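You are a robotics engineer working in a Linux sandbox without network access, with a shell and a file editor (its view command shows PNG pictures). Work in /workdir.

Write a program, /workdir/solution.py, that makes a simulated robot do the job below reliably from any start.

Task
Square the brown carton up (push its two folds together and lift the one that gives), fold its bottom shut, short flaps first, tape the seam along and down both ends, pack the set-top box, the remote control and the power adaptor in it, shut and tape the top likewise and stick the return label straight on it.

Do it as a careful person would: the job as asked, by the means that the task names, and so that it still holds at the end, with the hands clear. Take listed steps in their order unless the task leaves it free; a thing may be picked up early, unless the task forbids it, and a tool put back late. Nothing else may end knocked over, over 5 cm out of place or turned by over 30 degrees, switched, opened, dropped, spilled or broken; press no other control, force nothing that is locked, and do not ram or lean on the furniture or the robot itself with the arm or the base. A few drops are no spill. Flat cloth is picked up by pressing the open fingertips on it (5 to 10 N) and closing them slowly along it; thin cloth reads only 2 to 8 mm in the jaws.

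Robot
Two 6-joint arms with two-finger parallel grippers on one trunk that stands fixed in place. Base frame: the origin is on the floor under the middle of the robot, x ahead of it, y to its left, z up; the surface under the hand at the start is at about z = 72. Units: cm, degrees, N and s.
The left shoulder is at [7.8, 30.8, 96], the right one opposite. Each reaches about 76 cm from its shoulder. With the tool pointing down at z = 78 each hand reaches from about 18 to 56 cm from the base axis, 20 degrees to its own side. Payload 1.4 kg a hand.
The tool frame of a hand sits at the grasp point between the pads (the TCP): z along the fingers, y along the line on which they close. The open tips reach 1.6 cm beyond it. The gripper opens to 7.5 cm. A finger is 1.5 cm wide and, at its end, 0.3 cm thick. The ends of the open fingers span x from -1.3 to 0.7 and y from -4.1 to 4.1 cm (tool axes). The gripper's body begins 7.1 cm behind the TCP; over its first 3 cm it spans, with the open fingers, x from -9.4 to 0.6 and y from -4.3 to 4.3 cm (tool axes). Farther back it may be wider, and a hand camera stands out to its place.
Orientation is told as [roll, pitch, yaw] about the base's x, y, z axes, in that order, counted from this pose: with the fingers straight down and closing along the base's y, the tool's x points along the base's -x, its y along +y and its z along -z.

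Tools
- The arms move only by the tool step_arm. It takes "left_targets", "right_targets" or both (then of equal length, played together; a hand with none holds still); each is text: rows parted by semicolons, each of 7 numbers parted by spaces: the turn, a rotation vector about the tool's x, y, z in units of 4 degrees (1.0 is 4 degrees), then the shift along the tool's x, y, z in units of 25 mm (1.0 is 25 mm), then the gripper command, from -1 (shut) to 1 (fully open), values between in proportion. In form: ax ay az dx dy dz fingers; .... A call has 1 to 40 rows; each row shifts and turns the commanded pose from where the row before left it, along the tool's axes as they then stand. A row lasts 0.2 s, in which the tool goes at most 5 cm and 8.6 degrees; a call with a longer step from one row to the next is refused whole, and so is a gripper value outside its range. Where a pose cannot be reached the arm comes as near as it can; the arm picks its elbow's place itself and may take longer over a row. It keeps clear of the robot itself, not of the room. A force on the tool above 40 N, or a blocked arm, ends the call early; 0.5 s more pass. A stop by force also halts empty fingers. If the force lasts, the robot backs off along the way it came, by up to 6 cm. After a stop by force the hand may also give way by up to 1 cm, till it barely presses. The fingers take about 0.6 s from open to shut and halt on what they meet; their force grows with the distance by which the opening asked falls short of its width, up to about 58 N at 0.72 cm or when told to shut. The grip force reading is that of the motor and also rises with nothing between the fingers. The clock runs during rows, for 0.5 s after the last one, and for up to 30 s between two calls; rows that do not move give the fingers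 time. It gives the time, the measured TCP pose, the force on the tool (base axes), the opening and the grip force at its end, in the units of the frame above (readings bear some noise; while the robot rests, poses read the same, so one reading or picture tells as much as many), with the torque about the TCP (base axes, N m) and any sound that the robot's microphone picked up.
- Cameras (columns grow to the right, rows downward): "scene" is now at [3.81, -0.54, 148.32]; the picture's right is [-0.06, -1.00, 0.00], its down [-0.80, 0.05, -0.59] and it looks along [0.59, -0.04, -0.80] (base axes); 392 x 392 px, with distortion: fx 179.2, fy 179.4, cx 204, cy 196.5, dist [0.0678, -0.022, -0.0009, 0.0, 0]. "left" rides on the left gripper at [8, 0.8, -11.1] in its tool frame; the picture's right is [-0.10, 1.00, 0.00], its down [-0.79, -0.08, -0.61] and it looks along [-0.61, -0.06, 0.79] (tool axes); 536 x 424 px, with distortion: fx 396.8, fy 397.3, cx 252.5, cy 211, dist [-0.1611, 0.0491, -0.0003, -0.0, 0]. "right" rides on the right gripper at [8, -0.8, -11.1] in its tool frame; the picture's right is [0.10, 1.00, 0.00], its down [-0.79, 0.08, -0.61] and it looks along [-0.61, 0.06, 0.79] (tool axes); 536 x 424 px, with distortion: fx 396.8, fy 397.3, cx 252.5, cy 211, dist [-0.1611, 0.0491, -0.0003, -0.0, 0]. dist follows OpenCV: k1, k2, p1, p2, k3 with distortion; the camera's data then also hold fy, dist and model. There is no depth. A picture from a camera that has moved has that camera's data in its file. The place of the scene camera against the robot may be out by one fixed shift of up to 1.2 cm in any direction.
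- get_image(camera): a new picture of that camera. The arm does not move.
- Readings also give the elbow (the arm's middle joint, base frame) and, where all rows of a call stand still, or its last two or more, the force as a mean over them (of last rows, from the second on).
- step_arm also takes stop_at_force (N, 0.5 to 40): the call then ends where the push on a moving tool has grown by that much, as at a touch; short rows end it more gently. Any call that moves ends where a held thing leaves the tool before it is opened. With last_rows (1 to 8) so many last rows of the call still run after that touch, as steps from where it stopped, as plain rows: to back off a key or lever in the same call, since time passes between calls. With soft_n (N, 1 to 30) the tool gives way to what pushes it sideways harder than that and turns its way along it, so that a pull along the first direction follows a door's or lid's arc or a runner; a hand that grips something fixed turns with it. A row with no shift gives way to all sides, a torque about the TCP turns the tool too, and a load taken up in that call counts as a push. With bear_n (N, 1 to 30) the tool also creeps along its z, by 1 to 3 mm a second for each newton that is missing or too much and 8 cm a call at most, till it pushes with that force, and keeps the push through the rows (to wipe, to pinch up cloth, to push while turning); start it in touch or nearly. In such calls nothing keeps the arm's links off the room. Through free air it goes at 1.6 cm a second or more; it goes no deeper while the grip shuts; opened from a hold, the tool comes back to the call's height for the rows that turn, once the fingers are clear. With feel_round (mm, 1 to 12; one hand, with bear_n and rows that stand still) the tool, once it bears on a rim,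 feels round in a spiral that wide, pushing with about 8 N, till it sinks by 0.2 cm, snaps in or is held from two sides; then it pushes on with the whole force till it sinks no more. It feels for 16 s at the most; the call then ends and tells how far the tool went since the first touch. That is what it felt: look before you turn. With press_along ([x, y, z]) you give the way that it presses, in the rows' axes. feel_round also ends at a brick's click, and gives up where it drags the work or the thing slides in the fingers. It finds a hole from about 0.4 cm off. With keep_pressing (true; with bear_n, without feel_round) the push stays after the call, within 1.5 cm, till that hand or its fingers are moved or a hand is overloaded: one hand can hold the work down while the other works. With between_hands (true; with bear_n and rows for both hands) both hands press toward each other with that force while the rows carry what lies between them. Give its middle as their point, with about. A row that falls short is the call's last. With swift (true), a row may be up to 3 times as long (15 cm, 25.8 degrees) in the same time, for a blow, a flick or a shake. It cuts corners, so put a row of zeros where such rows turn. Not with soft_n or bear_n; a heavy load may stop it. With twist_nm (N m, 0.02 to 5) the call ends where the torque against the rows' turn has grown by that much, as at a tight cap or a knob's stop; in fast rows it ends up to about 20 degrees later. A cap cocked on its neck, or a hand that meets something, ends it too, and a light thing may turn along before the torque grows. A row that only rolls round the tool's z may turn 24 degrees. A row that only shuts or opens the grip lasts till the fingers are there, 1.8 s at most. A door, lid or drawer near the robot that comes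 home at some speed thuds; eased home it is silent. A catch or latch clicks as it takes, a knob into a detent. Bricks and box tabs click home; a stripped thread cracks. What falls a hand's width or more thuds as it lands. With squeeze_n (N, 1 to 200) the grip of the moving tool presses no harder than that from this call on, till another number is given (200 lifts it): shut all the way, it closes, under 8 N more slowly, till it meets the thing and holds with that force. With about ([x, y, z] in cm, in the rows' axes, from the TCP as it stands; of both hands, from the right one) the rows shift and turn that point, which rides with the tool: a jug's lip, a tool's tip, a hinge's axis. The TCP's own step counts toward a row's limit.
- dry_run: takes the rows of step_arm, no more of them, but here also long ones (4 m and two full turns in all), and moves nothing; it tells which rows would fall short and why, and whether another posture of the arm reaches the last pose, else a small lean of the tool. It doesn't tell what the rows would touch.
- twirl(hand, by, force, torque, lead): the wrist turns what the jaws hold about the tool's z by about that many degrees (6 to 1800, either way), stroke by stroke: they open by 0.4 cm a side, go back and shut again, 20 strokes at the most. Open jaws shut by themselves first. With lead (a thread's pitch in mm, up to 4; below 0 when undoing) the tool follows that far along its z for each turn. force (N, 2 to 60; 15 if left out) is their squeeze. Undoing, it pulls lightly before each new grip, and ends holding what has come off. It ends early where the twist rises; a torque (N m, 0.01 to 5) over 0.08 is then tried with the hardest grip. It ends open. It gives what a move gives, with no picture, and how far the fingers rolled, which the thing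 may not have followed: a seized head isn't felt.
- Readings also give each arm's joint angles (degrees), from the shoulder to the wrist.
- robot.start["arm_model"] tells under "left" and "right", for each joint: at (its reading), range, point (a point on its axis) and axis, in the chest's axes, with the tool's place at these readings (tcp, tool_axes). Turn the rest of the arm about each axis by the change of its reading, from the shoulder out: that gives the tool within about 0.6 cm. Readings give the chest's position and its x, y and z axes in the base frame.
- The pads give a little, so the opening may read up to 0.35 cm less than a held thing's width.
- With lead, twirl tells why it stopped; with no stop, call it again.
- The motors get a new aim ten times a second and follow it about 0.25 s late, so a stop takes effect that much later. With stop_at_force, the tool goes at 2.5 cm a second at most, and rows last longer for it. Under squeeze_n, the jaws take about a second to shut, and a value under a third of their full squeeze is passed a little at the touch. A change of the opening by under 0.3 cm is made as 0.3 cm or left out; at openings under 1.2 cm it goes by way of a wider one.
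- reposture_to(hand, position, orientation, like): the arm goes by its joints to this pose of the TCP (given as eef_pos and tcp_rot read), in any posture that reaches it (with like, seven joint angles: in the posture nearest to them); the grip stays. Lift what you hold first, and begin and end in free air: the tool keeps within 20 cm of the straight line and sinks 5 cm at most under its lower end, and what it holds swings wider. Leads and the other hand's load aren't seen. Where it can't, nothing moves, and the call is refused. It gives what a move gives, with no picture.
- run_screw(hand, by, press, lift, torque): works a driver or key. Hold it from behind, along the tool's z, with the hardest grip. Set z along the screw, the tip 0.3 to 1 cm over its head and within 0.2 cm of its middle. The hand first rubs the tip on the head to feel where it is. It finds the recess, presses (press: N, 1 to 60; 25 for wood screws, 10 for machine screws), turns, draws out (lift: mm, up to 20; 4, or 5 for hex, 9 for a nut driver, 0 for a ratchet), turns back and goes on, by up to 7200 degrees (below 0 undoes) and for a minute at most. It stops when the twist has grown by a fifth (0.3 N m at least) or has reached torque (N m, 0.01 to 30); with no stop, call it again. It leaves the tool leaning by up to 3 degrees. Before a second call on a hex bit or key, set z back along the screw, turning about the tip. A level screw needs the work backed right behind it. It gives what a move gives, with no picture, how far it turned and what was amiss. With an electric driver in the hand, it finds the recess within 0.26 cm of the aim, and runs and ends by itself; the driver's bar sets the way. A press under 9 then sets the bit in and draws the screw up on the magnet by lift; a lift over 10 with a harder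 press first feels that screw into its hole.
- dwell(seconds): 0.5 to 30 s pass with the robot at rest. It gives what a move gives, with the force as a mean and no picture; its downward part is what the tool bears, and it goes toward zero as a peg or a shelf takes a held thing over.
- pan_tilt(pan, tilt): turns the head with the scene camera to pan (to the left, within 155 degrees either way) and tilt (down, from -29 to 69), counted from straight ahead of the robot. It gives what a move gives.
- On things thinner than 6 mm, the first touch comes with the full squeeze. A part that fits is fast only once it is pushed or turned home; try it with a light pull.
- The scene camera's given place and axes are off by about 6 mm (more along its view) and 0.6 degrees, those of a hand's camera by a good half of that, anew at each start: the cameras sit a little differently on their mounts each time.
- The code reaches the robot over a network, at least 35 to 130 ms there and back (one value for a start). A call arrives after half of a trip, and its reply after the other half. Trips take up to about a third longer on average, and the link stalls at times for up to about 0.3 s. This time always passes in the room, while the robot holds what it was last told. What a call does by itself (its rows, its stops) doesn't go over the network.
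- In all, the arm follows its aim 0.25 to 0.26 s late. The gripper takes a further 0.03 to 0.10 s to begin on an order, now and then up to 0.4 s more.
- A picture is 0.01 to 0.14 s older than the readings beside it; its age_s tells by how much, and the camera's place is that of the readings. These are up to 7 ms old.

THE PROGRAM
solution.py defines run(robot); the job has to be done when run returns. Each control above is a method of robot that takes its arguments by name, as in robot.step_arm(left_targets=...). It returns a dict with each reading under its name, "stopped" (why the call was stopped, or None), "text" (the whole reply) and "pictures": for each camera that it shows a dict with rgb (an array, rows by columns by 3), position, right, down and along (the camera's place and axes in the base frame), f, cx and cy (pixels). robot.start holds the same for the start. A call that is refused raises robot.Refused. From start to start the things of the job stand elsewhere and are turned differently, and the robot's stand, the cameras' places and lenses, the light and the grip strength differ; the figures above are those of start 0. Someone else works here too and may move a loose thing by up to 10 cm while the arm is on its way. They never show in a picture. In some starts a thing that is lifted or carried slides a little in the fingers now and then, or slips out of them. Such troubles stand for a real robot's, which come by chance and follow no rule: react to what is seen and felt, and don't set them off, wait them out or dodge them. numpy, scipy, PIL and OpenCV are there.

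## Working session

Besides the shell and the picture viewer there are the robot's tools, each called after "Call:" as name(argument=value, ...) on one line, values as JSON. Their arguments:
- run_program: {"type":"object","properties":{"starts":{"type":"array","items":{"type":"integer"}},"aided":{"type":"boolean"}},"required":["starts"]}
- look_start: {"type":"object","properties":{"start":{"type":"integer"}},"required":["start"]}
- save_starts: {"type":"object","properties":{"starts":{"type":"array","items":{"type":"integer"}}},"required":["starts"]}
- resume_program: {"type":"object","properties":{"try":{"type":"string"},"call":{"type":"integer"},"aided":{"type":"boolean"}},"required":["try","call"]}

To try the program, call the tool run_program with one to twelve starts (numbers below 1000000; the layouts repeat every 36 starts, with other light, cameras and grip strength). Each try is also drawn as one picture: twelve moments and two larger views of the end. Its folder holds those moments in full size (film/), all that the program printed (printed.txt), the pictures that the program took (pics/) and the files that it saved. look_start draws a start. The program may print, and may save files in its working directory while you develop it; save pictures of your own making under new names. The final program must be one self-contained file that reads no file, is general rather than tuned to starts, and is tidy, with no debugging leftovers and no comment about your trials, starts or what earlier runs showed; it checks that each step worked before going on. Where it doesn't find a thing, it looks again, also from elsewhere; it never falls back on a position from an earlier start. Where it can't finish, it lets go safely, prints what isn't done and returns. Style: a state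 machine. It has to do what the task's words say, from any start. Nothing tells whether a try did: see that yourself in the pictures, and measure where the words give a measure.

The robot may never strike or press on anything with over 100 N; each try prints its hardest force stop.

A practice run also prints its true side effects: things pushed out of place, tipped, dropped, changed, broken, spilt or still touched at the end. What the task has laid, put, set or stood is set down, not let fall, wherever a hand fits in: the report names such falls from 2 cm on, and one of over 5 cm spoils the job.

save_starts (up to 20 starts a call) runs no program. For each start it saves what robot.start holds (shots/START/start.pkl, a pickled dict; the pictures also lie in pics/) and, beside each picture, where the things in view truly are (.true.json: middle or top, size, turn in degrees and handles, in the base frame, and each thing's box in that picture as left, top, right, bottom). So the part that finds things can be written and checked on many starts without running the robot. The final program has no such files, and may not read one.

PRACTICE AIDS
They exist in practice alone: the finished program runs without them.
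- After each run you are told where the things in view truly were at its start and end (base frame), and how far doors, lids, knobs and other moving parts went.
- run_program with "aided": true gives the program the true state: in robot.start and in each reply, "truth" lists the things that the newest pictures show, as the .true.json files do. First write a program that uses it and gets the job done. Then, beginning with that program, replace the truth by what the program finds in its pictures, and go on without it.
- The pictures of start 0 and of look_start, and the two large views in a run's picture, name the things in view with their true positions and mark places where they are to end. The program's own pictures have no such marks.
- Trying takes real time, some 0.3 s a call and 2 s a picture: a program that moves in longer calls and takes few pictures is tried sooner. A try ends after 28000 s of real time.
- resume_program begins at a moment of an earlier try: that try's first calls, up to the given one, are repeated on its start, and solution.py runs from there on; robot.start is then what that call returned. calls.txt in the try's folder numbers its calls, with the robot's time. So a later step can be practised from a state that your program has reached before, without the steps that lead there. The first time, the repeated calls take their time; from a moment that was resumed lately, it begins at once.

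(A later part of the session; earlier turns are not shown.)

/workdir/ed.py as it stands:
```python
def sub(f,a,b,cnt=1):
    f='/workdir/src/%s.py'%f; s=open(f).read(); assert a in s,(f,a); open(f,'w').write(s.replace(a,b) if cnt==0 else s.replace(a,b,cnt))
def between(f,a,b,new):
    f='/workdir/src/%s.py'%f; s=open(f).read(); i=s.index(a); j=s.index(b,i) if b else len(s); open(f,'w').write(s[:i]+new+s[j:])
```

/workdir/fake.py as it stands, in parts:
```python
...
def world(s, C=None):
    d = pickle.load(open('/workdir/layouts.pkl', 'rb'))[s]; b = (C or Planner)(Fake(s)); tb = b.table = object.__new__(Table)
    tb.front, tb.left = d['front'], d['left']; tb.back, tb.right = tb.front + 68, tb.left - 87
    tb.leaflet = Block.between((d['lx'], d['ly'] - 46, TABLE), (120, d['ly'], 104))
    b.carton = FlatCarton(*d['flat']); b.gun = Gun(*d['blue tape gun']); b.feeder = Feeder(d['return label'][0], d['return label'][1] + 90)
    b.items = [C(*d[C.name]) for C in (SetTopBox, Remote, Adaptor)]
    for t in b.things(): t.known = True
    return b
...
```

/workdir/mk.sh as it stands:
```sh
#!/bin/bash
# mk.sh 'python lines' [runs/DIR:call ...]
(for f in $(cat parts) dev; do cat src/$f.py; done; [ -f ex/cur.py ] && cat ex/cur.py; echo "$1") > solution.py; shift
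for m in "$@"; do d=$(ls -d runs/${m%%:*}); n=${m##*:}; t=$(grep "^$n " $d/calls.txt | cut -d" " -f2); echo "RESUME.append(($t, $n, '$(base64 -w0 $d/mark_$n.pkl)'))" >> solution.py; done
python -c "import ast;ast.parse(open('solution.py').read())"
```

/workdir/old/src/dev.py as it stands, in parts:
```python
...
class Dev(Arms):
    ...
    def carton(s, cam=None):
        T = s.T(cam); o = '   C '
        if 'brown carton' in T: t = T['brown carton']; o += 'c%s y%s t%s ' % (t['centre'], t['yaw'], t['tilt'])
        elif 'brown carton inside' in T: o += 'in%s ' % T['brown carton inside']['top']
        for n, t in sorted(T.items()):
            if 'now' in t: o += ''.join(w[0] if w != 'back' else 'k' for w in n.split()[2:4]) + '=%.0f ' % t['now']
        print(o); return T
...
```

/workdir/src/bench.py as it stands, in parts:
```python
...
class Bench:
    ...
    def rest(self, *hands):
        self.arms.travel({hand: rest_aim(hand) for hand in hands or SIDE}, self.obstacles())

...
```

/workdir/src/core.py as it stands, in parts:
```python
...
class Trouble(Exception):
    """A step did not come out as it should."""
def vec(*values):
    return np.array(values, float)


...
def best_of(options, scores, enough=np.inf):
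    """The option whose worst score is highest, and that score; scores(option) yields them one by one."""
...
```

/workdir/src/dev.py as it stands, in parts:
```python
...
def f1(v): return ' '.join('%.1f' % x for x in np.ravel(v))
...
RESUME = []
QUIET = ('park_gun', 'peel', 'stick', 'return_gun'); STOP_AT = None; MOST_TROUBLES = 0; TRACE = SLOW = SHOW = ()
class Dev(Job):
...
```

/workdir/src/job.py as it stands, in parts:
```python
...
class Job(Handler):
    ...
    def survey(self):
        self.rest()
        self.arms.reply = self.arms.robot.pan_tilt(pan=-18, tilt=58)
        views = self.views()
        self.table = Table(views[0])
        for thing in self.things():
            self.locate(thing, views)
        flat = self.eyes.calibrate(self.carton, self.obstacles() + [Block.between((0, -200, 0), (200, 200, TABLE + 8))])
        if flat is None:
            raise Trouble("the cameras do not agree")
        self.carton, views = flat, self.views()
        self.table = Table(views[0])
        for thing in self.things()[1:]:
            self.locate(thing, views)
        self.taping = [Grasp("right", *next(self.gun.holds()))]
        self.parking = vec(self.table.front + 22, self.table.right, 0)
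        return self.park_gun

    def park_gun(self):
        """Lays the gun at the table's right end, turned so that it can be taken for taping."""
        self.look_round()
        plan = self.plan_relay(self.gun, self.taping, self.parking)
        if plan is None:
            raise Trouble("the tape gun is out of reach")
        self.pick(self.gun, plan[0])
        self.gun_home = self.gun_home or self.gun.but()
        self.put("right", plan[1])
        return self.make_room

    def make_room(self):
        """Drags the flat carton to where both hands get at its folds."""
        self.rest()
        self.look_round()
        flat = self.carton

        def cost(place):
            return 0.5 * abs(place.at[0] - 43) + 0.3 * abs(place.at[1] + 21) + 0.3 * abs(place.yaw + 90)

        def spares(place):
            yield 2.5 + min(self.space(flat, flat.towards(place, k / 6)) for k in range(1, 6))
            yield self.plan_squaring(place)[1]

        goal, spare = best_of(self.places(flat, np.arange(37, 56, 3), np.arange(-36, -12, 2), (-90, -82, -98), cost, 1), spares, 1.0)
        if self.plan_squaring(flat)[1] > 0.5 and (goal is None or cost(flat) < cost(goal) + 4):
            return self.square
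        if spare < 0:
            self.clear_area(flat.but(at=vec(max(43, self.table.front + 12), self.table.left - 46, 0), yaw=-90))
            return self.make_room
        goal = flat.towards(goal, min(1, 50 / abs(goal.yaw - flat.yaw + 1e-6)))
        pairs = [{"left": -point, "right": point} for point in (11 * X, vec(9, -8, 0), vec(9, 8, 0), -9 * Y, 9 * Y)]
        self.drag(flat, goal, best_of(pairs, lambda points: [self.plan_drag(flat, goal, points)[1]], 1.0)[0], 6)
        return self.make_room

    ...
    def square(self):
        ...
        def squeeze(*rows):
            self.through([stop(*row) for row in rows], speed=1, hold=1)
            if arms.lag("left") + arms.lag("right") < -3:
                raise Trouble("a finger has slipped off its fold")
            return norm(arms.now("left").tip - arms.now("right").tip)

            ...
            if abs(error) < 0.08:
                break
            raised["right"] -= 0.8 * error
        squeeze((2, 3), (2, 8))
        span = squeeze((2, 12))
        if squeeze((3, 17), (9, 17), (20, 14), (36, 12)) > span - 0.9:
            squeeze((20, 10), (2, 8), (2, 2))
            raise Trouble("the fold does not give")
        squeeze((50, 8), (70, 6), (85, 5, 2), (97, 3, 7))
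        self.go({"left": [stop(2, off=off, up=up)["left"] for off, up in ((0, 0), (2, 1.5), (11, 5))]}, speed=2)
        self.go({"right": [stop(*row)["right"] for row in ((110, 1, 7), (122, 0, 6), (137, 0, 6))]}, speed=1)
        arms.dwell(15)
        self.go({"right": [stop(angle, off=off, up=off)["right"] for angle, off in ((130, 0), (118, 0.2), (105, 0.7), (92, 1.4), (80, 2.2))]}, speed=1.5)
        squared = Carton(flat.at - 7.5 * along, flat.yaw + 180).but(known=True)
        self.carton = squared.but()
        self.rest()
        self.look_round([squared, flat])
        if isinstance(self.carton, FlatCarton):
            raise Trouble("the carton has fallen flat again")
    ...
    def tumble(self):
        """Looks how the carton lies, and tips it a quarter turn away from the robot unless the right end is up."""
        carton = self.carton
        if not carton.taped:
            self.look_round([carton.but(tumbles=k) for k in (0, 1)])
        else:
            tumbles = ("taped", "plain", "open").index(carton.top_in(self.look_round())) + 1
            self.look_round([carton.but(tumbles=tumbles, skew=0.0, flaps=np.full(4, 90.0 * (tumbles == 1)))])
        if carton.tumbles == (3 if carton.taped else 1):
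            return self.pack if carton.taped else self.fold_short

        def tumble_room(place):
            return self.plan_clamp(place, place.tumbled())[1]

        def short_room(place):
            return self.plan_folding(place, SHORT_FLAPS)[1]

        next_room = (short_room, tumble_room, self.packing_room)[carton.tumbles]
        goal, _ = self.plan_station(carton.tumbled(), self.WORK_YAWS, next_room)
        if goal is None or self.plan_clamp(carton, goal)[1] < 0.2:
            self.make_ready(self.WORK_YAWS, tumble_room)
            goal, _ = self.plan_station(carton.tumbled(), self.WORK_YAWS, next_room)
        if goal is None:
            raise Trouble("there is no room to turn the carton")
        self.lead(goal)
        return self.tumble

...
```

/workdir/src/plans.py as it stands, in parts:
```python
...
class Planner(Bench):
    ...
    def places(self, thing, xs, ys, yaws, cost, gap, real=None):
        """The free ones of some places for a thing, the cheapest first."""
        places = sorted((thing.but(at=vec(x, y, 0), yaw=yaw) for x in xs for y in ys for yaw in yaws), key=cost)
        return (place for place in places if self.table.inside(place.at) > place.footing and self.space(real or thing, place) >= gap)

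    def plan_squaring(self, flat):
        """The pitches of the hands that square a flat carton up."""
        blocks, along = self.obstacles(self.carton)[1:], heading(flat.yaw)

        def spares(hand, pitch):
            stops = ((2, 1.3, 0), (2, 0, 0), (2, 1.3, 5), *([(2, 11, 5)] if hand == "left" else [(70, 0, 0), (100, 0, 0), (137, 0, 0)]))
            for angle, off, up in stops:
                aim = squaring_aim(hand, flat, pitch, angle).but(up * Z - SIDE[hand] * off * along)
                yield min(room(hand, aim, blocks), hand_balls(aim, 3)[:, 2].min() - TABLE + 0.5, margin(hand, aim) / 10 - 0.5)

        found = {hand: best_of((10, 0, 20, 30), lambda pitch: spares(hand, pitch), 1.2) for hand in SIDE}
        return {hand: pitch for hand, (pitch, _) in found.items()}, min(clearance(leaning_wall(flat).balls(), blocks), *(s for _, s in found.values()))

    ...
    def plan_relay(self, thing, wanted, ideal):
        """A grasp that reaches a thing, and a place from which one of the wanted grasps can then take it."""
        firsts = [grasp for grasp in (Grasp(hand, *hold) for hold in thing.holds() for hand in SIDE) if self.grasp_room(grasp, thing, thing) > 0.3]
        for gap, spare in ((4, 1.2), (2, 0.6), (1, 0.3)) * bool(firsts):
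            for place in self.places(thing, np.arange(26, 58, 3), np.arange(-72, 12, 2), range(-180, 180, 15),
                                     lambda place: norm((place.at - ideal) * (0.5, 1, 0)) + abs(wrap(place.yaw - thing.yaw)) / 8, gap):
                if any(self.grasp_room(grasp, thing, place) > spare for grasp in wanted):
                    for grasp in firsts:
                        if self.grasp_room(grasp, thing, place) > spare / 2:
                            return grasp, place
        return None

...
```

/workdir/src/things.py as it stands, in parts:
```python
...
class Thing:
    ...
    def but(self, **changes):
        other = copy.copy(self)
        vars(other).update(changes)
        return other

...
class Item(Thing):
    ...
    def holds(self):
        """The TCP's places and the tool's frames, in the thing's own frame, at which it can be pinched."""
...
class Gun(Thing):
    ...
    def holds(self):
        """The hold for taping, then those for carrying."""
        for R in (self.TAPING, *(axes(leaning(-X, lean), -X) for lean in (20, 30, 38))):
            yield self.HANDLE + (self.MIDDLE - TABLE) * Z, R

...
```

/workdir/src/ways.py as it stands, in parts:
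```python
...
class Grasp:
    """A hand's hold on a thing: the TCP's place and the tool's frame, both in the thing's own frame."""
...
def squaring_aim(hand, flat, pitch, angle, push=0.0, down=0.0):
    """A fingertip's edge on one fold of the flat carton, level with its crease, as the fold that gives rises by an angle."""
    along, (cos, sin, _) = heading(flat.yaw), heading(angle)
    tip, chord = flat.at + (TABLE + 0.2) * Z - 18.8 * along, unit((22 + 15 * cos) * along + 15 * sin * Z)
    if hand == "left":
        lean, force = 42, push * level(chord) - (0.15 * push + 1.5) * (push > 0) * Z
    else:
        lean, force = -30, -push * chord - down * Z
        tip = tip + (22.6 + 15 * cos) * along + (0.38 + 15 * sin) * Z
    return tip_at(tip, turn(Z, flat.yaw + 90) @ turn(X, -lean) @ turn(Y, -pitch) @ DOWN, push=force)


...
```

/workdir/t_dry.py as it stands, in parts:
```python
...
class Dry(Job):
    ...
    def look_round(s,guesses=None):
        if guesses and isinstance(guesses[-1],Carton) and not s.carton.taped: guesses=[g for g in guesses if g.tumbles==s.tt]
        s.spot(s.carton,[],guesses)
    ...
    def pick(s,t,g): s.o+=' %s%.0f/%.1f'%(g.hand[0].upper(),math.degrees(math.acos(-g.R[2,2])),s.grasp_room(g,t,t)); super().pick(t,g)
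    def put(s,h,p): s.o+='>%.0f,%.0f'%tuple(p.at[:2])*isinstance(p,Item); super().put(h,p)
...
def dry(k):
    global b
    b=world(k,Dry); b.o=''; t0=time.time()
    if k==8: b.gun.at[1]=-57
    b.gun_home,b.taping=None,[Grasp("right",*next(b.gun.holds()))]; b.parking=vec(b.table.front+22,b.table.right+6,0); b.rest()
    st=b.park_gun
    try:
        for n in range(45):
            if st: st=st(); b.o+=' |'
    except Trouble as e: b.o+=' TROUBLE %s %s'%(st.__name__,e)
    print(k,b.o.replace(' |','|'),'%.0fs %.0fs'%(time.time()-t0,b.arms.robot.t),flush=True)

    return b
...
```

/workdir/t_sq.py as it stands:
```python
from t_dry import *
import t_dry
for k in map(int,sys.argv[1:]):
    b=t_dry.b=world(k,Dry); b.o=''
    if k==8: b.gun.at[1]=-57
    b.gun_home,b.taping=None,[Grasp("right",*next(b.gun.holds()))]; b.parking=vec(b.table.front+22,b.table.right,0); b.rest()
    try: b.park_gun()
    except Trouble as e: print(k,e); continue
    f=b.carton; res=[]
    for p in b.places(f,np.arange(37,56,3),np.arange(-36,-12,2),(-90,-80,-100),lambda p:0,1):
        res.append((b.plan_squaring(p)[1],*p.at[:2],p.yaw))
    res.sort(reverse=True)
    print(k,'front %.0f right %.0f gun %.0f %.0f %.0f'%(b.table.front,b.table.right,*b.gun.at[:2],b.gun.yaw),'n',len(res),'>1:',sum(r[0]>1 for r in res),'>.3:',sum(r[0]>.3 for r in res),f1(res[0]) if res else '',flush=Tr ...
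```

```bash
cd /workdir; cat > /tmp/e.py <<'E'
from ed import *
sub('ways','lean, force = 42,','lean, force = 33,')
sub('ways','lean, force = -30,','lean, force = -28,')
sub('plans','''best_of((10, 0, 20, 30), lambda pitch: spares(hand, pitch), 1.2)''','''best_of((10, 20, 30, 0), lambda pitch: spares(hand, pitch), 2.0)''')
E
python - < /tmp/e.py; sed -i 's/(-90,-80,-100)/(-90,-80,-100,-110,-120,-70)/; s/'"'>.3:'"',sum(r\[0\]>.3/'"'>1.8:'"',sum(r[0]>1.8/' t_sq.py
(python t_sq.py $(seq 0 2 35) > /tmp/a.txt & python t_sq.py $(seq 1 2 35) > /tmp/b.txt; wait); sort -n /tmp/a.txt /tmp/b.txt | cut -d' ' -f1,10-
```

```text
0 n 84 >1: 1 >1.8: 0 1.2 43.0 -32.0 -100.0
1 n 158 >1: 16 >1.8: 0 1.8 46.0 -16.0 -70.0
2 n 127 >1: 20 >1.8: 2 2.3 37.0 -30.0 -100.0
3 n 92 >1: 1 >1.8: 0 1.1 43.0 -22.0 -100.0
4 n 102 >1: 0 >1.8: 0 0.8 46.0 -22.0 -110.0
5 n 166 >1: 8 >1.8: 1 1.9 43.0 -32.0 -110.0
6 n 60 >1: 0 >1.8: 0 0.6 40.0 -22.0 -110.0
7 n 67 >1: 0 >1.8: 0 1.0 49.0 -22.0 -100.0
8 n 97 >1: 4 >1.8: 1 2.2 37.0 -36.0 -90.0
9 n 96 >1: 9 >1.8: 4 2.5 37.0 -34.0 -90.0
10 n 124 >1: 8 >1.8: 0 1.7 46.0 -22.0 -110.0
11 n 110 >1: 3 >1.8: 0 1.5 46.0 -16.0 -80.0
12 n 77 >1: 0 >1.8: 0 1.0 49.0 -24.0 -100.0
13 n 92 >1: 2 >1.8: 0 1.6 37.0 -30.0 -100.0
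14 n 93 >1: 0 >1.8: 0 0.8 40.0 -20.0 -70.0
15 n 117 >1: 15 >1.8: 3 2.2 49.0 -20.0 -100.0
16 n 54 >1: 1 >1.8: 0 1.1 40.0 -34.0 -100.0
17 n 80 >1: 2 >1.8: 0 1.6 43.0 -36.0 -100.0
18 n 93 >1: 3 >1.8: 0 1.7 46.0 -20.0 -100.0
19 n 102 >1: 1 >1.8: 0 1.2 43.0 -34.0 -100.0
20 n 69 >1: 0 >1.8: 0 0.0 49.0 -30.0 -100.0
21 n 85 >1: 0 >1.8: 0 0.2 49.0 -28.0 -90.0
22 n 73 >1: 1 >1.8: 0 1.4 37.0 -36.0 -90.0
23 n 72 >1: 1 >1.8: 0 1.4 46.0 -28.0 -90.0
24 n 121 >1: 2 >1.8: 0 1.3 46.0 -20.0 -80.0
25 n 40 >1: 0 >1.8: 0 0.2 49.0 -18.0 -70.0
26 n 64 >1: 1 >1.8: 0 1.3 55.0 -20.0 -100.0
27 n 35 >1: 2 >1.8: 0 1.4 49.0 -18.0 -100.0
28 n 93 >1: 12 >1.8: 4 2.5 40.0 -36.0 -90.0
29 n 128 >1: 2 >1.8: 1 2.1 43.0 -22.0 -110.0
30 n 87 >1: 5 >1.8: 1 2.1 43.0 -24.0 -100.0
31 n 127 >1: 5 >1.8: 0 1.4 43.0 -22.0 -110.0
32 n 39 >1: 3 >1.8: 0 1.3 40.0 -14.0 -80.0
33 n 88 >1: 0 >1.8: 0 1.0 40.0 -34.0 -100.0
34 n 78 >1: 5 >1.8: 0 1.2 43.0 -18.0 -80.0
35 n 58 >1: 0 >1.8: 0 0.2 52.0 -34.0 -100.0
```

```bash
cd /workdir; cat > t_sq.py <<'E'
from t_dry import *
import t_dry
def ev(b):
    f=b.carton; res=[]
    for p in b.places(f,np.arange(34,56,3),np.arange(-44,-12,2),(-90,-80,-100,-110),lambda p:0,1):
        res.append((b.plan_squaring(p)[1],*p.at[:2],p.yaw))
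    res.sort(reverse=True)
    return 'gun %.0f %.0f %.0f n%d/%d '%(*b.gun.at[:2],b.gun.yaw,sum(r[0]>1 for r in res),sum(r[0]>1.8 for r in res))+(f1(res[0]) if res else '')
for k in map(int,sys.argv[1:]):
    b=t_dry.b=world(k,Dry); b.o=''
    if k==8: b.gun.at[1]=-57
    o=ev(b)
    plan=b.plan_relay(b.gun,[Grasp('right',*h) for h in b.gun.holds()],vec(80,b.table.right-10,0))
    if plan: b.gun=plan[1]; o+=' | '+ev(b)
    print(k,'f%.0f r%.0f'%(b.table.front,b.table.right),o,flush=True)
E
sed -i 's/np.arange(26, 58, 3), np.arange(-72, 12, 2)/np.arange(26, 70, 3), np.arange(-72, 12, 2)/' src/plans.py
(python t_sq.py $(seq 0 2 35) > /tmp/a.txt & python t_sq.py $(seq 1 2 35) > /tmp/b.txt; wait); sort -n /tmp/a.txt /tmp/b.txt | sed 's/\.0 / /g; s/\.0$//'
```

```text
0 f29 r-70 gun 53 -56 0 n1/0 1 43 -30 -90 | gun 59 -62 0 n21/5 2.2 43 -34 -90
1 f24 r-62 gun 48 -42 13 n1/0 1.2 37 -18 -110 | gun 53 -54 15 n87/58 2.5 46 -24 -90
2 f20 r-67 gun 45 -50 7 n3/0 1.4 34 -22 -90 | gun 50 -60 0 n76/35 2.5 40 -28 -80
3 f29 r-62 gun 50 -47 16 n0/0 0.2 43 -18 -90 | gun 59 -54 15 n52/29 2.5 46 -26 -80
4 f30 r-60 gun 53 -47 10 n0/0 0.8 43 -24 -110 | gun 62 -54 15 n60/30 2.5 43 -30 -90
5 f30 r-70 gun 56 -53 4 n1/0 1.3 43 -28 -100 | gun 59 -64 0 n46/17 2.5 43 -32 -90
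6 f25 r-61 gun 48 -47 12 n0/0 0.2 40 -20 -80 | gun 56 -54 15 n40/23 2.5 40 -26 -80
7 f35 r-62 gun 59 -42 8 n0/0 0.2 49 -18 -110 | gun 65 -54 0 n28/10 2.4 49 -26 -90
8 f24 r-70 gun 48 -57 8 n0/0 0.8 37 -34 -110 | gun 56 -64 0 n30/14 2.5 37 -38 -90
9 f24 r-71 gun 50 -52 23 n1/0 1.2 37 -32 -110 | gun 53 -64 15 n40/25 2.5 40 -34 -80
10 f29 r-62 gun 51 -45 25 n0/0 0 43 -16 -90 | gun 59 -54 15 n71/42 2.5 49 -24 -90
11 f24 r-57 gun 50 -39 4 n0/0 0.9 40 -16 -110 | gun 56 -50 0 n84/37 2.5 40 -24 -100
12 f35 r-64 gun 62 -45 24 n0/0 0.2 49 -24 -110 | gun 59 -58 15 n14/4 2.1 52 -30 -90
13 f20 r-66 gun 43 -51 16 n0/0 0.5 34 -24 -80 | gun 50 -60 15 n44/24 2.5 37 -32 -80
14 f25 r-60 gun 52 -46 -2 n7/0 1.6 37 -22 -100 | gun 56 -52 0 n53/17 2.5 40 -28 -100
15 f34 r-65 gun 58 -46 -4 n2/0 1.4 49 -18 -100 | gun 65 -58 0 n49/32 2.5 49 -24 -80
16 f25 r-71 gun 53 -53 19 n0/0 0 40 -32 -110 | gun 53 -64 15 n14/5 2.5 40 -38 -90
17 f25 r-76 gun 49 -65 8 n5/0 1.6 43 -36 -100 | gun 53 -70 0 n21/3 2.1 40 -40 -100
18 f31 r-60 gun 51 -49 6 n4/0 1.7 46 -20 -100 | gun 59 -52 0 n28/10 2.5 46 -22 -100
19 f29 r-70 gun 53 -57 10 n2/0 1.3 43 -34 -110 | gun 59 -64 0 n25/6 2.2 43 -36 -90
20 f34 r-71 gun 58 -57 10 n0/0 0.7 49 -30 -90 | gun 59 -64 0 n3/0 1.7 49 -34 -90
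21 f34 r-72 gun 58 -56 8 n0/0 0.3 49 -30 -80 | gun 59 -64 0 n3/0 1.6 49 -34 -100
22 f25 r-76 gun 53 -58 9 n1/0 1.3 37 -38 -100 | gun 53 -70 0 n24/6 2.3 37 -40 -90
23 f34 r-66 gun 58 -52 2 n0/0 0.9 46 -26 -100 | gun 62 -58 0 n18/3 2.1 46 -32 -100
24 f29 r-60 gun 53 -47 10 n4/1 2.3 43 -24 -110 | gun 59 -54 15 n60/40 2.5 49 -24 -90
25 f34 r-61 gun 63 -47 0 n0/0 0.5 49 -24 -100 | gun 65 -54 0 n14/6 2.1 49 -30 -100
26 f38 r-62 gun 66 -45 24 n1/0 1.7 52 -20 -80 | gun 62 -56 15 n20/8 2.5 52 -26 -90
27 f35 r-60 gun 56 -41 24 n0/0 -1.3 49 -14 -80 | gun 65 -52 15 n27/13 2.5 49 -24 -80
28 f26 r-76 gun 54 -62 12 n17/9 2.5 40 -34 -80 | gun 56 -68 0 n26/13 2.5 40 -34 -80
29 f30 r-61 gun 57 -41 20 n1/0 1.3 43 -20 -100 | gun 59 -54 15 n61/38 2.5 49 -24 -90
30 f29 r-66 gun 52 -49 24 n1/0 1.3 43 -24 -110 | gun 59 -58 15 n55/33 2.5 46 -30 -90
31 f30 r-62 gun 52 -45 19 n0/0 -0.3 43 -18 -80 | gun 59 -56 15 n68/38 2.5 46 -26 -80
32 f19 r-57 gun 42 -42 8 n2/0 1.8 34 -14 -90 | gun 50 -50 15 n51/25 2.5 37 -16 -80
33 f25 r-72 gun 47 -57 5 n0/0 0.3 40 -30 -90 | gun 56 -64 0 n22/6 2.1 40 -40 -100
34 f20 r-58 gun 43 -42 10 n0/0 0.4 34 -16 -80 | gun 50 -52 15 n63/25 2.5 43 -24 -90
35 f34 r-76 gun 61 -57 12 n0/0 -0.2 49 -32 -80 | gun 56 -68 0 n0/0 0.9 49 -36 -90
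```

```bash
cd /workdir; cat > /tmp/e.py <<'E'
from ed import *
between('job','    def park_gun(self):','    def make_room','''    def shift_gun(self, wanted, ideal):
        self.rest()
        self.look_round()
        plan = self.plan_relay(self.gun, wanted, ideal)
        if plan is None:
            raise Trouble("the tape gun is out of reach")
        self.pick(self.gun, plan[0])
        self.gun_home = self.gun_home or self.gun.but()
        self.put("right", plan[1])

    def stow_gun(self):
        """Lays the gun far back at the table's right end, out of the way of the flat carton."""
        self.shift_gun([Grasp("right", *hold) for hold in self.gun.holds()], vec(80, self.table.right - 10, 0))
        return self.make_room

    def fetch_gun(self):
        """Lays the gun ready, turned so that it can be taken for taping."""
        self.shift_gun(self.taping, self.parking)
        self.rest()
        return self.fold_short

''')
sub('job','return self.park_gun','return self.stow_gun')
sub('job','return self.pack if carton.taped else self.fold_short','return self.pack if carton.taped else self.fetch_gun')
sub('job','''np.arange(37, 56, 3), np.arange(-36, -12, 2), (-90, -82, -98), cost, 1), spares, 1.0)
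        if self.plan_squaring(flat)[1] > 0.5 and (goal is None or cost(flat) < cost(goal) + 4):
            return self.square
        if spare < 0:''','''np.arange(37, 56, 3), np.arange(-42, -12, 2), (-90, -82, -98), cost, 1), spares, 1.9)
        if self.plan_squaring(flat)[1] > np.clip(spare - 1, 0.2, 0.6) and (goal is None or cost(flat) < cost(goal) + 4):
            return self.square
        if spare < 0.9:''')
sub('job','''        squeeze((50, 8), (70, 6), (85, 5, 2), (97, 3, 7))''','''        squeeze((50, 8), (70, 6), (82, 5, 3), (92, 3, 8))''')
sub('job','((110, 1, 7), (122, 0, 6), (137, 0, 6))','((100, 2, 8), (110, 1, 7), (122, 0, 6), (137, 0, 6))')
sub('job','((0, 0), (2, 1.5), (11, 5))','((0, 0), (2, 1.5), (12, 6))')
sub('plans','(2, 11, 5)','(2, 12, 6)')
sub('dev',"QUIET = ('park_gun',","QUIET = ('stow_gun', 'fetch_gun',")
E
python - < /tmp/e.py; sed -i 's/st=b.park_gun/st=b.stow_gun/; s/b.table.right+6,0)/b.table.right,0)/' t_dry.py; ./mk.sh "STOP_AT='tumble'; TRACE=SHOW=('square',)"
```

```text
(no output)
```

Call:
run_program(starts=[3], aided=true)

```text
start 3: the program ran to its end; ended at 184 s after 119 calls; force stops 0; side effects: none; picture: runs/099_start3/film.png
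truly, at the start (base frame, cm): brown carton middle [49.0, -8.7, 72.2], turned -90.0 degrees; set-top box middle [41.5, 9.3, 73.4], turned -4.0 degrees; brown carton inside top [44.8, -8.7, 79.8], turned -90.0 degrees; remote control middle [44.9, 19.2, 73.0], turned -18.0 degrees; power adaptor middle [53.1, 9.0, 73.5], turned -86.0 degrees; return label middle [63.8, 12.8, 79.5], turned -90.0 degrees; brown carton left bottom flap middle [40.8, -5.2, 72.8], turned to 0.0 degrees (shut 90.0, open 0.0); brown carton front bottom flap middle [40.4, -8.7, 72.2], turned to 0.0 degrees (shut 90.0, open 0.0); brown carton back bottom flap middle [40.4, -23.7, 73.1], turned to 0.0 degrees (shut 90.0, open 0.0); brown carton left wall middle [49.0, -5.2, 72.8], turned to 2.0 degrees (shut 90.0, open 0.0); brown carton back wall middle [49.0, -23.7, 73.1], turned to 178.0 degrees (shut 90.0, open 0.0); brown carton left top flap middle [57.2, -5.2, 72.8], turned to 0.0 degrees (shut 90.0, open 0.0); brown carton front top flap middle [57.6, -8.7, 72.2], turned to 0.0 degrees (shut 90.0, open 0.0); brown carton back top flap middle [57.6, -23.7, 73.1], turned to 0.0 degrees (shut 90.0, open 0.0)
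truly, at the end (base frame, cm): brown carton middle [44.6, -16.5, 72.2], turned -92.0 degrees; set-top box middle [41.5, 9.3, 73.4], turned -4.0 degrees; brown carton inside top [40.4, -16.4, 79.8], turned -92.0 degrees; remote control middle [44.9, 19.2, 73.0], turned -18.0 degrees; power adaptor middle [53.1, 9.0, 73.5], turned -86.0 degrees; return label middle [63.8, 12.8, 79.5], turned -90.0 degrees; brown carton right bottom flap middle [36.1, -27.1, 79.8], turned to 0.0 degrees (shut 90.0, open 0.0); brown carton back bottom flap middle [36.0, -15.6, 87.5], turned to 0.0 degrees (shut 90.0, open 0.0); brown carton back wall middle [44.7, -15.8, 87.5], turned to 87.4 degrees (shut 90.0, open 0.0); brown carton front bottom flap middle [36.0, -16.3, 72.2], turned to 0.1 degrees (shut 90.0, open 0.0)
truly, parts that move: brown carton left bottom flap turns from 90 (shut) to 0 (open) degrees: 0 at the start, 0 to 0 on the way, 0 at the end; brown carton front bottom flap turns from 90 (shut) to 0 (open) degrees: 0 at the start, 0 to 0.1 on the way, 0.1 at the end; brown carton back bottom flap turns from 90 (shut) to 0 (open) degrees: 0 at the start, 0 to 0 on the way, 0 at the end; brown carton left wall turns from 90 (shut) to 0 (open) degrees: 2 at the start, 2 to 135 on the way, 92.6 at the end; brown carton back wall turns from 90 (shut) to 0 (open) degrees: 178 at the start, 45 to 178 on the way, 87.4 at the end; brown carton left top flap turns from 90 (shut) to 0 (open) degrees: 0 at the start, 0 to 0 on the way, 0 at the end; brown carton front top flap turns from 90 (shut) to 0 (open) degrees: 0 at the start, 0 to 0 on the way, 0 at the end; brown carton back top flap turns from 90 (shut) to 0 (open) degrees: 0 at the start, 0 to 0 on the way, 0 at the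 end
gauge -0.0 -0.2
40 stow_gun; 63 make_room: flat e[-1.5 -1.1 1.0] w2
74 make_room: flat e[0.1 0.0 0.3] w2
83 l z73.4 d[-0.1 0.1 -0.1] P[-0 -0 0] F[-0 0 1] r0 | r z74.2 d[0.1 0.1 -0.2] P[0 0 -0] F[-0 0 2] r0
    c[44.5 -24.9 72.6] v[1.0 -0.0 0.0] 2
87 l z72.0 d[-0.2 0.2 0.1] P[-0 -0 -2] F[-6 4 5] r1 | r z72.3 d[-0.0 -0.1 0.4] P[-0 -0 -2] F[-2 1 6] r1
    c[44.5 -24.9 72.6] v[1.0 -0.0 0.0] 2
89 r z72.7 d[-0.1 -0.0 -0.2] P[0 0 -0] F[5 -4 -2] r0
    c[44.6 -23.8 72.6] v[1.0 -0.0 -0.0] 2
91 r z72.9 d[-0.2 -0.0 -0.3] P[0 0 -0] F[3 -3 -2] r1
    c[44.6 -23.7 72.6] v[1.0 -0.0 -0.0] 2
93 r z73.1 d[-0.3 -0.1 -0.4] P[0 0 -0] F[5 -3 -2] r1
    c[44.6 -23.7 72.6] v[1.0 -0.0 -0.0] 2
95 r z73.3 d[-0.0 -0.0 -0.3] P[0 0 -0] F[7 -5 -3] r0
    c[44.6 -23.7 72.6] v[1.0 -0.0 -0.0] 2
97 r z73.1 d[-0.2 0.1 -0.4] P[0 0 -0] F[4 -4 -3] r1
    c[44.6 -23.6 72.6] v[1.0 -0.0 -0.0] 2
99 r z73.4 d[-0.1 0.1 -0.1] P[0 0 -0] F[6 -5 -2] r0
    c[44.6 -23.6 72.6] v[1.0 -0.0 -0.0] 2
101 r z73.2 d[-0.1 0.1 -0.2] P[0 0 -0] F[7 -5 -3] r0
    c[44.6 -23.6 72.6] v[1.0 -0.0 -0.0] 2
103 l z72.1 d[-0.3 -0.0 0.2] P[-0 -8 -3] F[-4 11 4] r0 | r z73.4 d[-0.4 0.7 0.0] P[0 8 -0] F[-1 -6 -1] r1
    c[44.6 -23.6 72.8] v[1.0 -0.0 0.0] 2
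105 l z72.2 d[-0.3 -0.2 0.2] P[-0 -12 -3] F[-1 12 4] r0 | r z73.4 d[-0.5 0.8 0.0] P[0 12 -0] F[-1 -8 -0] r2
    c[44.5 -23.6 72.7] v[1.0 -0.0 0.0] 3
107 l z72.2 d[-0.3 -0.2 0.2] P[-0 -12 -3] F[-2 12 4] r0 | r z82.1 d[-0.7 1.4 0.4] P[0 12 -3] F[3 -11 4] r3
    c[44.4 -21.9 77.2] v[1.0 -0.0 0.0] 40
109 l z72.0 d[-0.2 0.1 0.1] P[-0 -2 -2] F[-3 6 4] r0 | r z87.4 d[-0.3 0.0 -0.4] P[0 2 -10] F[5 -2 9] r0
    c[44.6 -16.1 80.0] v[1.0 -0.0 -0.0] 92
111 l z78.1 d[0.0 0.2 0.1] P[-0 -0 0] F[3 -2 -3] r0
    c[44.6 -16.0 79.9] v[1.0 -0.0 0.0] 92
113 r z83.2 d[-1.0 -0.6 0.1] P[-0 -0 -6] F[1 -4 11] r2
    c[44.7 -11.5 77.7] v[1.0 -0.0 0.0] 135
116 r z89.7 d[-0.3 0.0 -0.1] P[0 0 -0] F[-6 3 -0] r1
    c[44.6 -16.4 79.9] v[1.0 -0.0 0.0] 93
76 square: T0 @45,-16,89 e[0.2 0.8 -0.1 0.7] w93/91 f-,0,0,0
Not done: shut and tape its bottom, pack the set-top box, pack the remote control, pack the power adaptor, shut and tape its top, stick the label on, put the tape gun back
```

```bash
cd /workdir; cat src/cam.py src/eyes.py
```

```text
# ---------------------------------------------------------------- pictures

def ramp(value, low, high):
    return np.clip((value - low) / (high - low), 0, 1)


class View:
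    """A picture freed of distortion, with its camera. The columns of R are its right, its down and the line of sight."""

    def __init__(self, picture):
        self.at = np.asarray(picture["position"], float)
        u, _, vt = np.linalg.svd(np.column_stack([picture["right"], picture["down"], picture["along"]]))
        self.R = u @ vt
        self.focal, self.middle = vec(picture["f"], picture.get("fy", picture["f"])), vec(picture["cx"], picture["cy"])
        K = np.r_[np.c_[np.diag(self.focal), self.middle], [Z]]
        rgb = np.asarray(picture["rgb"], np.float32)
        maps = cv2.initUndistortRectifyMap(K, vec(*picture.get("dist", np.zeros(5))), None, K, rgb.shape[1::-1], cv2.CV_32FC1)
        self.rgb = np.maximum(cv2.remap(rgb, *maps, cv2.INTER_CUBIC), 0)
        self.open = cv2.remap(np.ones(rgb.shape[:2], np.float32), *maps, cv2.INTER_LINEAR) > 0.99

    def local(self, points):
        return (points - self.at) @ self.R

    def pixels(self, local):
        return local[..., :2] / np.maximum(local[..., 2:], 0.5) * self.focal + self.middle

    def project(self, points):
        return self.pixels(self.local(points))

    def rays(self, pixels):
        """Lines of sight in the camera's own axes."""
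        return np.concatenate([(pixels - self.middle) / self.focal, np.ones_like(pixels[..., :1])], -1)

    def on_level(self, pixels, z):
        rays = self.rays(np.asarray(pixels, float)) @ self.R.T
        return self.at + rays * (z - self.at[2]) / np.minimum(rays[..., 2:], -1e-3)

    def spots(self, z):
        """The point of a level that each pixel shows."""
        return self.on_level(np.stack(np.indices(self.open.shape)[::-1], -1), z)

    def shape(self, pixel_groups):
        """Mask of the convex hulls of groups of pixels."""
        mask = np.zeros(self.open.shape, np.uint8)
        for pixels in pixel_groups:
            corners = np.round(16 * np.clip(pixels.reshape(-1, 2), -2000, 2500)).astype(np.int32)
            cv2.fillConvexPoly(mask, cv2.convexHull(corners), 1, shift=4)
        return mask > 0

    def without(self, ball_groups, pad):
        """The same view with all that these bodies cover left out."""
        ring, groups = np.array([heading(a)[:2] for a in range(0, 360, 45)]), []
        for balls in ball_groups:
            local = self.local(balls[:, :3])
            ahead = local[:, 2] > 1.5
            if ahead.any():
                radius = (balls[ahead, 3] + pad) * self.focal[0] / local[ahead, 2]
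                groups.append(self.pixels(local[ahead])[:, None] + radius[:, None, None] * ring)
        rest = copy.copy(self)
        rest.open = self.open & ~self.shape(groups)
        return rest

    def table_colour(self):
        """The colour of the lit table top: the greenest that is common where the table must be."""
        spot, rgb = self.spots(TABLE), cv2.GaussianBlur(self.rgb, (0, 0), 1) + 1
        colours = rgb[self.open & (rgb[..., 1] > 50) & (np.abs(spot[..., :2] - (56, -22)) < (20, 34)).all(-1)]
        if len(colours) < 300:
            return None
        redness = np.log(colours[:, 0] / colours[:, 1])
        steps = np.arange(-0.5, 0.5, 0.01)
        counts = np.array([(np.abs(redness - step) < 0.025).sum() for step in steps])
        first = int(np.argmax(counts > 0.2 * counts.max()))
        colours = colours[np.abs(redness - steps[first + counts[first:first + 8].argmax()]) < 0.03]
        return np.median(colours[colours[:, 1] >= np.median(colours[:, 1])], 0)

    def balance(self, table_colour):
        """Works out the colour measures, in which the lit table is a neutral 1."""
        self.rgb = self.rgb / table_colour.astype(np.float32)
        r, g, b = np.moveaxis(cv2.GaussianBlur(self.rgb, (0, 0), 0.5), -1, 0)
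        self.light, self.warm = (r + g + b) / 3, r - b
        self.warmth, self.redness = (r - b) / (r + b + 0.12), (r - g) / (r + g + 0.12)
        self.pinkness = (r + b - 2 * g) / (2 * g + 0.12)


def sample(image, pixels):
    pixels = pixels.astype(np.float32)
    return cv2.remap(image.astype(np.float32), pixels[..., 0], pixels[..., 1], cv2.INTER_LINEAR)


class Look:
    """How a kind of thing shows in a view: how like it each pixel is, and a measure that steps at its edge."""

    def __init__(self, view, likeness, contrast):
        self.view, self.likeness, self.contrast = view, likeness.astype(np.float32), contrast
        self.votes = np.where(view.open, 2 * self.likeness - 1, 0).astype(np.float32)

    def cover(self, faces):
        return self.view.shape(self.view.project(faces))

    def score(self, faces):
        """The votes within an outline, weighted by the size of a pixel on the table."""
        return float(self.votes[self.cover(faces)].sum() * ((self.view.at[2] - TABLE) / self.view.focal[0]) ** 2)

    def agreement(self, faces):
        """Which share of an outline is in sight, and how well it is filled by the thing and only just."""
        inside = self.cover(faces)
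        width = 2 * max(2, round(0.08 * math.sqrt(inside.sum()))) + 1
        ring = (cv2.dilate(inside.astype(np.uint8), np.ones((width, width))) > 0) & ~inside & self.view.open
        seen = inside & self.view.open
        filled = self.likeness[seen].sum() / (seen.sum() + self.likeness[ring].sum() + 1)
        return seen.sum() / (inside.sum() + 1), float(filled)

    def edges(self, faces, reach, shares):
        """For points on the outline of faces (camera axes): which are usable, their normals and the edge's pixels."""
        view = self.view
        points = edge_points(faces, shares)
        pixels = view.pixels(points)
        along = view.pixels(points + 0.01 * (np.roll(faces, -1, 1) - faces)[:, :, None]) - pixels
        normals = along[..., ::-1] * (1, -1) / (np.linalg.norm(along, axis=-1, keepdims=True) + 1e-9)
        inward = view.pixels(points + 0.01 * (faces.mean(1)[:, None, None] - points)) - pixels
        normals *= -np.sign((normals * inward).sum(-1, keepdims=True))
        pixels, normals = pixels.reshape(-1, 2), normals.reshape(-1, 2)
        usable = ~pierces(view.rays(pixels + 0.3 * normals), faces) & (points[..., 2].ravel() > 3)
        offsets = np.arange(-reach - 3, reach + 3.1, 0.5)
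        lines = pixels[:, None] + offsets[:, None] * normals[:, None]
        like, contrast, seen = (sample(image, lines) for image in (self.likeness, self.contrast, view.open))
        window = lambda image, a, b: sum(image[:, 6 + k:len(offsets) - 6 + k] for k in range(a, b + 1)) / (b - a + 1)
        step = np.maximum(window(contrast, -3, -1) - window(contrast, 1, 3), 0)
        gate = ramp(window(like, -6, -2) - window(like, 2, 6), 0.15, 0.6) * (window(seen, -6, 6) > 0.99)
        strength = step * gate / (1 + (offsets[6:-6] / reach) ** 2)
        peak = strength.argmax(1)
        near = np.abs(np.arange(strength.shape[1]) - peak[:, None]) <= 3
        found = (near * step ** 3 * offsets[6:-6]).sum(1) / ((near * step ** 3).sum(1) + 1e-12)
        usable &= (gate[np.arange(len(peak)), peak] > 0.5) & (strength.max(1) > 0.01) & (seen[:, len(offsets) // 2] > 0.99)
        return usable, normals[usable], (pixels + found[:, None] * normals)[usable]


def edge_points(faces, shares):
    return faces[:, :, None] + shares[:, None] * (np.roll(faces, -1, 1) - faces)[:, :, None]


def pierces(rays, faces):
    """Whether rays from the origin go through any of the parallelograms."""
    frames = np.stack([faces[:, 0], faces[:, 1] - faces[:, 0], faces[:, 3] - faces[:, 0]], -1)
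    k = np.einsum("fij,nj->nfi", np.linalg.pinv(frames), rays)
    return ((k[..., 1:] > 0) & (k[..., 1:] < k[..., :1])).all(-1).any(1)


def fit_edges(looks, model, spread, reaches, noise, start=None):
    """Fits numbers, each about 0 with its spread, so that the outlines of model(numbers) lie on the looks' edges.

    The model gives faces in each camera's axes. Reach and noise are in cm at the thing. Returns the numbers,
    how uncertain they still are, and for each look how many edge points agree."""
    spread, shares = np.asarray(spread, float), np.linspace(0.06, 0.94, 9)
    x = np.zeros(len(spread)) if start is None else start / spread
    for reach in reaches:
        faces = model(x * spread)
        scales = [look.view.focal[0] / max(8, np.median(f[..., 2])) for look, f in zip(looks, faces)]
        edges = [look.edges(f, max(2, round(reach * scale)), shares) for look, f, scale in zip(looks, faces, scales)]

        def misses(x):
            return [((look.view.pixels(edge_points(f, shares).reshape(-1, 3)[usable]) - target) * normals).sum(1) / scale
                    for look, f, scale, (usable, normals, target) in zip(looks, model(x * spread), scales, edges)]

        parts = misses(x)
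        miss = np.concatenate(parts)
        slope = np.array([np.concatenate(misses(x + 1e-3 * e)) - miss for e in np.eye(len(x))]).T / 1e-3
        share = np.concatenate([np.full(len(part), 8 / max(len(part), 20)) for part in parts]) / noise ** 2
        step = np.zeros(len(x))
        for width in (2 * reach, reach / 2, reach / 4, reach / 5):
            weight = share / (1 + ((miss + slope @ step) / width) ** 2) ** 2
            normal = slope.T @ (weight[:, None] * slope) + np.eye(len(x))
            step = -np.linalg.solve(normal, slope.T @ (weight * miss) + x)
        x = x + step
    return x * spread, np.sqrt(np.diag(np.linalg.inv(normal))) * spread, [int((np.abs(m) < 0.35).sum()) for m in misses(x)]


PLAN_CORNER, PLAN_STEP, PLAN_SHAPE = vec(100, 45, 0), 0.4, (220, 320)


def plan_spots(z):
    """The places that the pixels of a plan of the table stand for."""
    rows, cols = np.indices(PLAN_SHAPE)
    return level(PLAN_CORNER, z) - PLAN_STEP * (rows[..., None] * X + cols[..., None] * Y)


def plan(view, image, z):
    return sample(image, view.project(plan_spots(z)))


def search_plan(look, outlines, z, allowed):
    """Where on the table an outline fits best. The outlines are faces about a middle: {yaw: (middle, faces)}."""
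    view, best = look.view, (-np.inf, None, None)
    votes = plan(view, look.votes, z)
    for yaw, (middle, faces) in outlines.items():
        spots = np.clip((level(middle, z) - view.on_level(view.project(faces), z))[..., 1::-1], -45, 45) / PLAN_STEP
        half = int(np.abs(spots).max()) + 5
        inside = np.zeros((2 * half + 1,) * 2, np.uint8)
        for face in spots:
            cv2.fillConvexPoly(inside, np.round(16 * (face + half)).astype(np.int32), 1, shift=4)
        pattern = 1.5 * inside - 0.5 * cv2.dilate(inside, np.ones((7, 7)))
        score = np.where(allowed, cv2.filter2D(votes, -1, pattern, borderType=cv2.BORDER_CONSTANT), -np.inf)
        row, col = np.unravel_index(score.argmax(), score.shape)
        if score[row, col] > best[0]:
            best = (score[row, col], PLAN_CORNER - PLAN_STEP * vec(row, col, 0), float(yaw))
    return best[1:]


# ---------------------------------------------------------------- the cameras

class Eyes:
    """Takes pictures and places them in the one frame that the cameras and the arms share."""

    FIX_SPREAD = {"scene": (0.5, 0.5, 0.6, 0.4, 0.4, 0.4), "left": (0.2,) * 3 + (0.25,) * 3, "right": (0.2,) * 3 + (0.25,) * 3}
    OFFSET_SPREAD = (1, 1, 1, 3, 2, 2)

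    def __init__(self, arms):
        self.arms, self.mount, self.colour = arms, {}, {}
        self.fix = {camera: np.zeros(6) for camera in self.FIX_SPREAD}
        for hand in SIDE:
            view, (p, R) = View(arms.robot.start["pictures"][hand]), arms.reading(hand)
            self.mount[hand] = (R.T @ (view.at - p), R.T @ view.R)

    def told(self, camera, view):
        """What the robot tells of a camera's place: the pose itself, or the arm's joint angles."""
        if camera == "scene":
            return view.at, view.R
        at, R = self.mount[camera]
        return solve_arm(camera, view.at - view.R @ R.T @ at, view.R @ R.T)[0]

    def place(self, camera, told, fix, offset):
        if camera == "scene":
            return told[0] + fix[:3], told[1] @ from_rotvec(fix[3:])
        (p, R), (at, mounted) = arm_pose(camera, told + offset), self.mount[camera]
        return p + R @ (at + fix[:3]), R @ mounted @ from_rotvec(fix[3:])

    def picture(self, camera):
        """A view in plain colours with the robot's own parts left out, and what was told of its place."""
        arms = self.arms
        view = View(arms.robot.get_image(camera=camera)["pictures"][camera])
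        told = self.told(camera, view)
        view.at, view.R = self.place(camera, told, self.fix[camera], arms.offset.get(camera))
        for hand in SIDE:
            aim = arms.now(hand)
            parts, held = arm_parts(hand, aim), placed(arms.load[hand].balls, aim.p, aim.R)
            view = view.without(parts[:3], 0.35) if hand == camera else view.without(parts, 0.9)
            view = view.without([held], 0.6)
        return view, told

    def view(self, camera):
        view = self.picture(camera)[0]
        if camera not in self.colour:
            self.learn_colour(camera, [view])
        view.balance(self.colour[camera])
        return view

    def learn_colour(self, camera, views):
        colours = [colour for colour in (view.table_colour() for view in views) if colour is not None]
        if not colours:
            raise Trouble(f"the {camera} camera does not see the table")
        self.colour[camera] = np.median(colours, 0)

    def aim_at(self, hand, target, eye, roll=0.0):
        """The pose of a hand whose camera looks from eye, with the target clear of the fingers."""
        along = unit(target - eye)
        right = unit(np.cross(Z, target - shoulder(hand)))
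        right = unit(right - (right @ along) * along)
        camera = turn(along, roll) @ np.column_stack([right, np.cross(along, right), along]) @ turn(X, -9)
        R = camera @ self.mount[hand][1].T
        return Aim(eye - R @ self.mount[hand][0], R, WIDEST)

    def lookouts(self, hand, target, blocks, count, distances=(27, 40), slopes=(35, 85)):
        """Free poses from which a hand sees the target, as unlike each other as can be."""
        rng, found, other = np.random.default_rng(0), [], self.arms.balls(OTHER[hand])
        for _ in range(4000):
            way, slope = heading(bearing(shoulder(hand) - target) + rng.uniform(-80, 80)), heading(rng.uniform(*slopes))
            aim = self.aim_at(hand, target, target + rng.uniform(*distances) * (slope[0] * way + slope[1] * Z), rng.uniform(-70, 70))
            if margin(hand, aim) > 8 and room(hand, aim, blocks, other=other) > 1.5:
                found.append(aim)
            if len(found) == 8 * count:
                break
        if len(found) < count:
            raise Trouble(f"the {hand} hand finds no place to look from")
        angles, picked = np.array([solve_arm(hand, aim.p, aim.R)[0] for aim in found]), [0]
        while len(picked) < count:
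            picked.append(int(cdist(angles, angles[picked]).min(1).argmax()))
        return [found[k] for k in sorted(picked, key=lambda k: angles[k, 5])]

    def calibrate(self, flat, blocks):
        """Lets both hands look at the flat carton from many sides; finds the joints' offsets and the cameras' errors.

        Returns the carton as it lies in the shared frame, or None if the pictures do not agree."""
        arms, shots = self.arms, [("scene", *self.picture("scene"))]
        for hand in SIDE:
            for aim in self.lookouts(hand, level(flat.at, flat.height), blocks, 8):
                arms.travel({hand: aim}, blocks)
                shots.append((hand, *self.picture(hand)))
            arms.travel({hand: rest_aim(hand)}, blocks)
            self.learn_colour(hand, [view for camera, view, _ in shots if camera == hand])
        shots.append(("scene", *self.picture("scene")))
        for camera, view, _ in shots:
            view.balance(self.colour[camera])
        looks = [flat.look(view) for _, view, _ in shots]
        if fitted(flat, looks[:1]).way_from(fitted(flat, looks[-1:], (4, 3, 2, 1, 0.6))) > 0.6:
            return None

        def unpack(numbers):
            parts = np.split(numbers[3:], 5)
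            return dict(zip(self.FIX_SPREAD, parts)), dict(zip(SIDE, parts[3:]))

        def model(numbers):
            (fix, offset), faces = unpack(numbers), flat.shifted(numbers).faces()
            places = [self.place(camera, told, fix[camera], offset.get(camera)) for camera, _, told in shots]
            return [(faces - at) @ R for at, R in places]

        spread = np.concatenate([(2, 2, 3), *self.FIX_SPREAD.values(), self.OFFSET_SPREAD, self.OFFSET_SPREAD])
        numbers, _, agreeing = fit_edges(looks, model, spread, (6, 5, 4, 3, 2, 1.2, 0.8, 0.6, 0.6), 0.12)
        if min(sum(n >= 12 for n, shot in zip(agreeing, shots) if shot[0] == hand) for hand in SIDE) < 6:
            return None
        self.fix, arms.offset = unpack(numbers)
        for hand in SIDE:
            arms.resync(hand)
        return flat.shifted(numbers)
```

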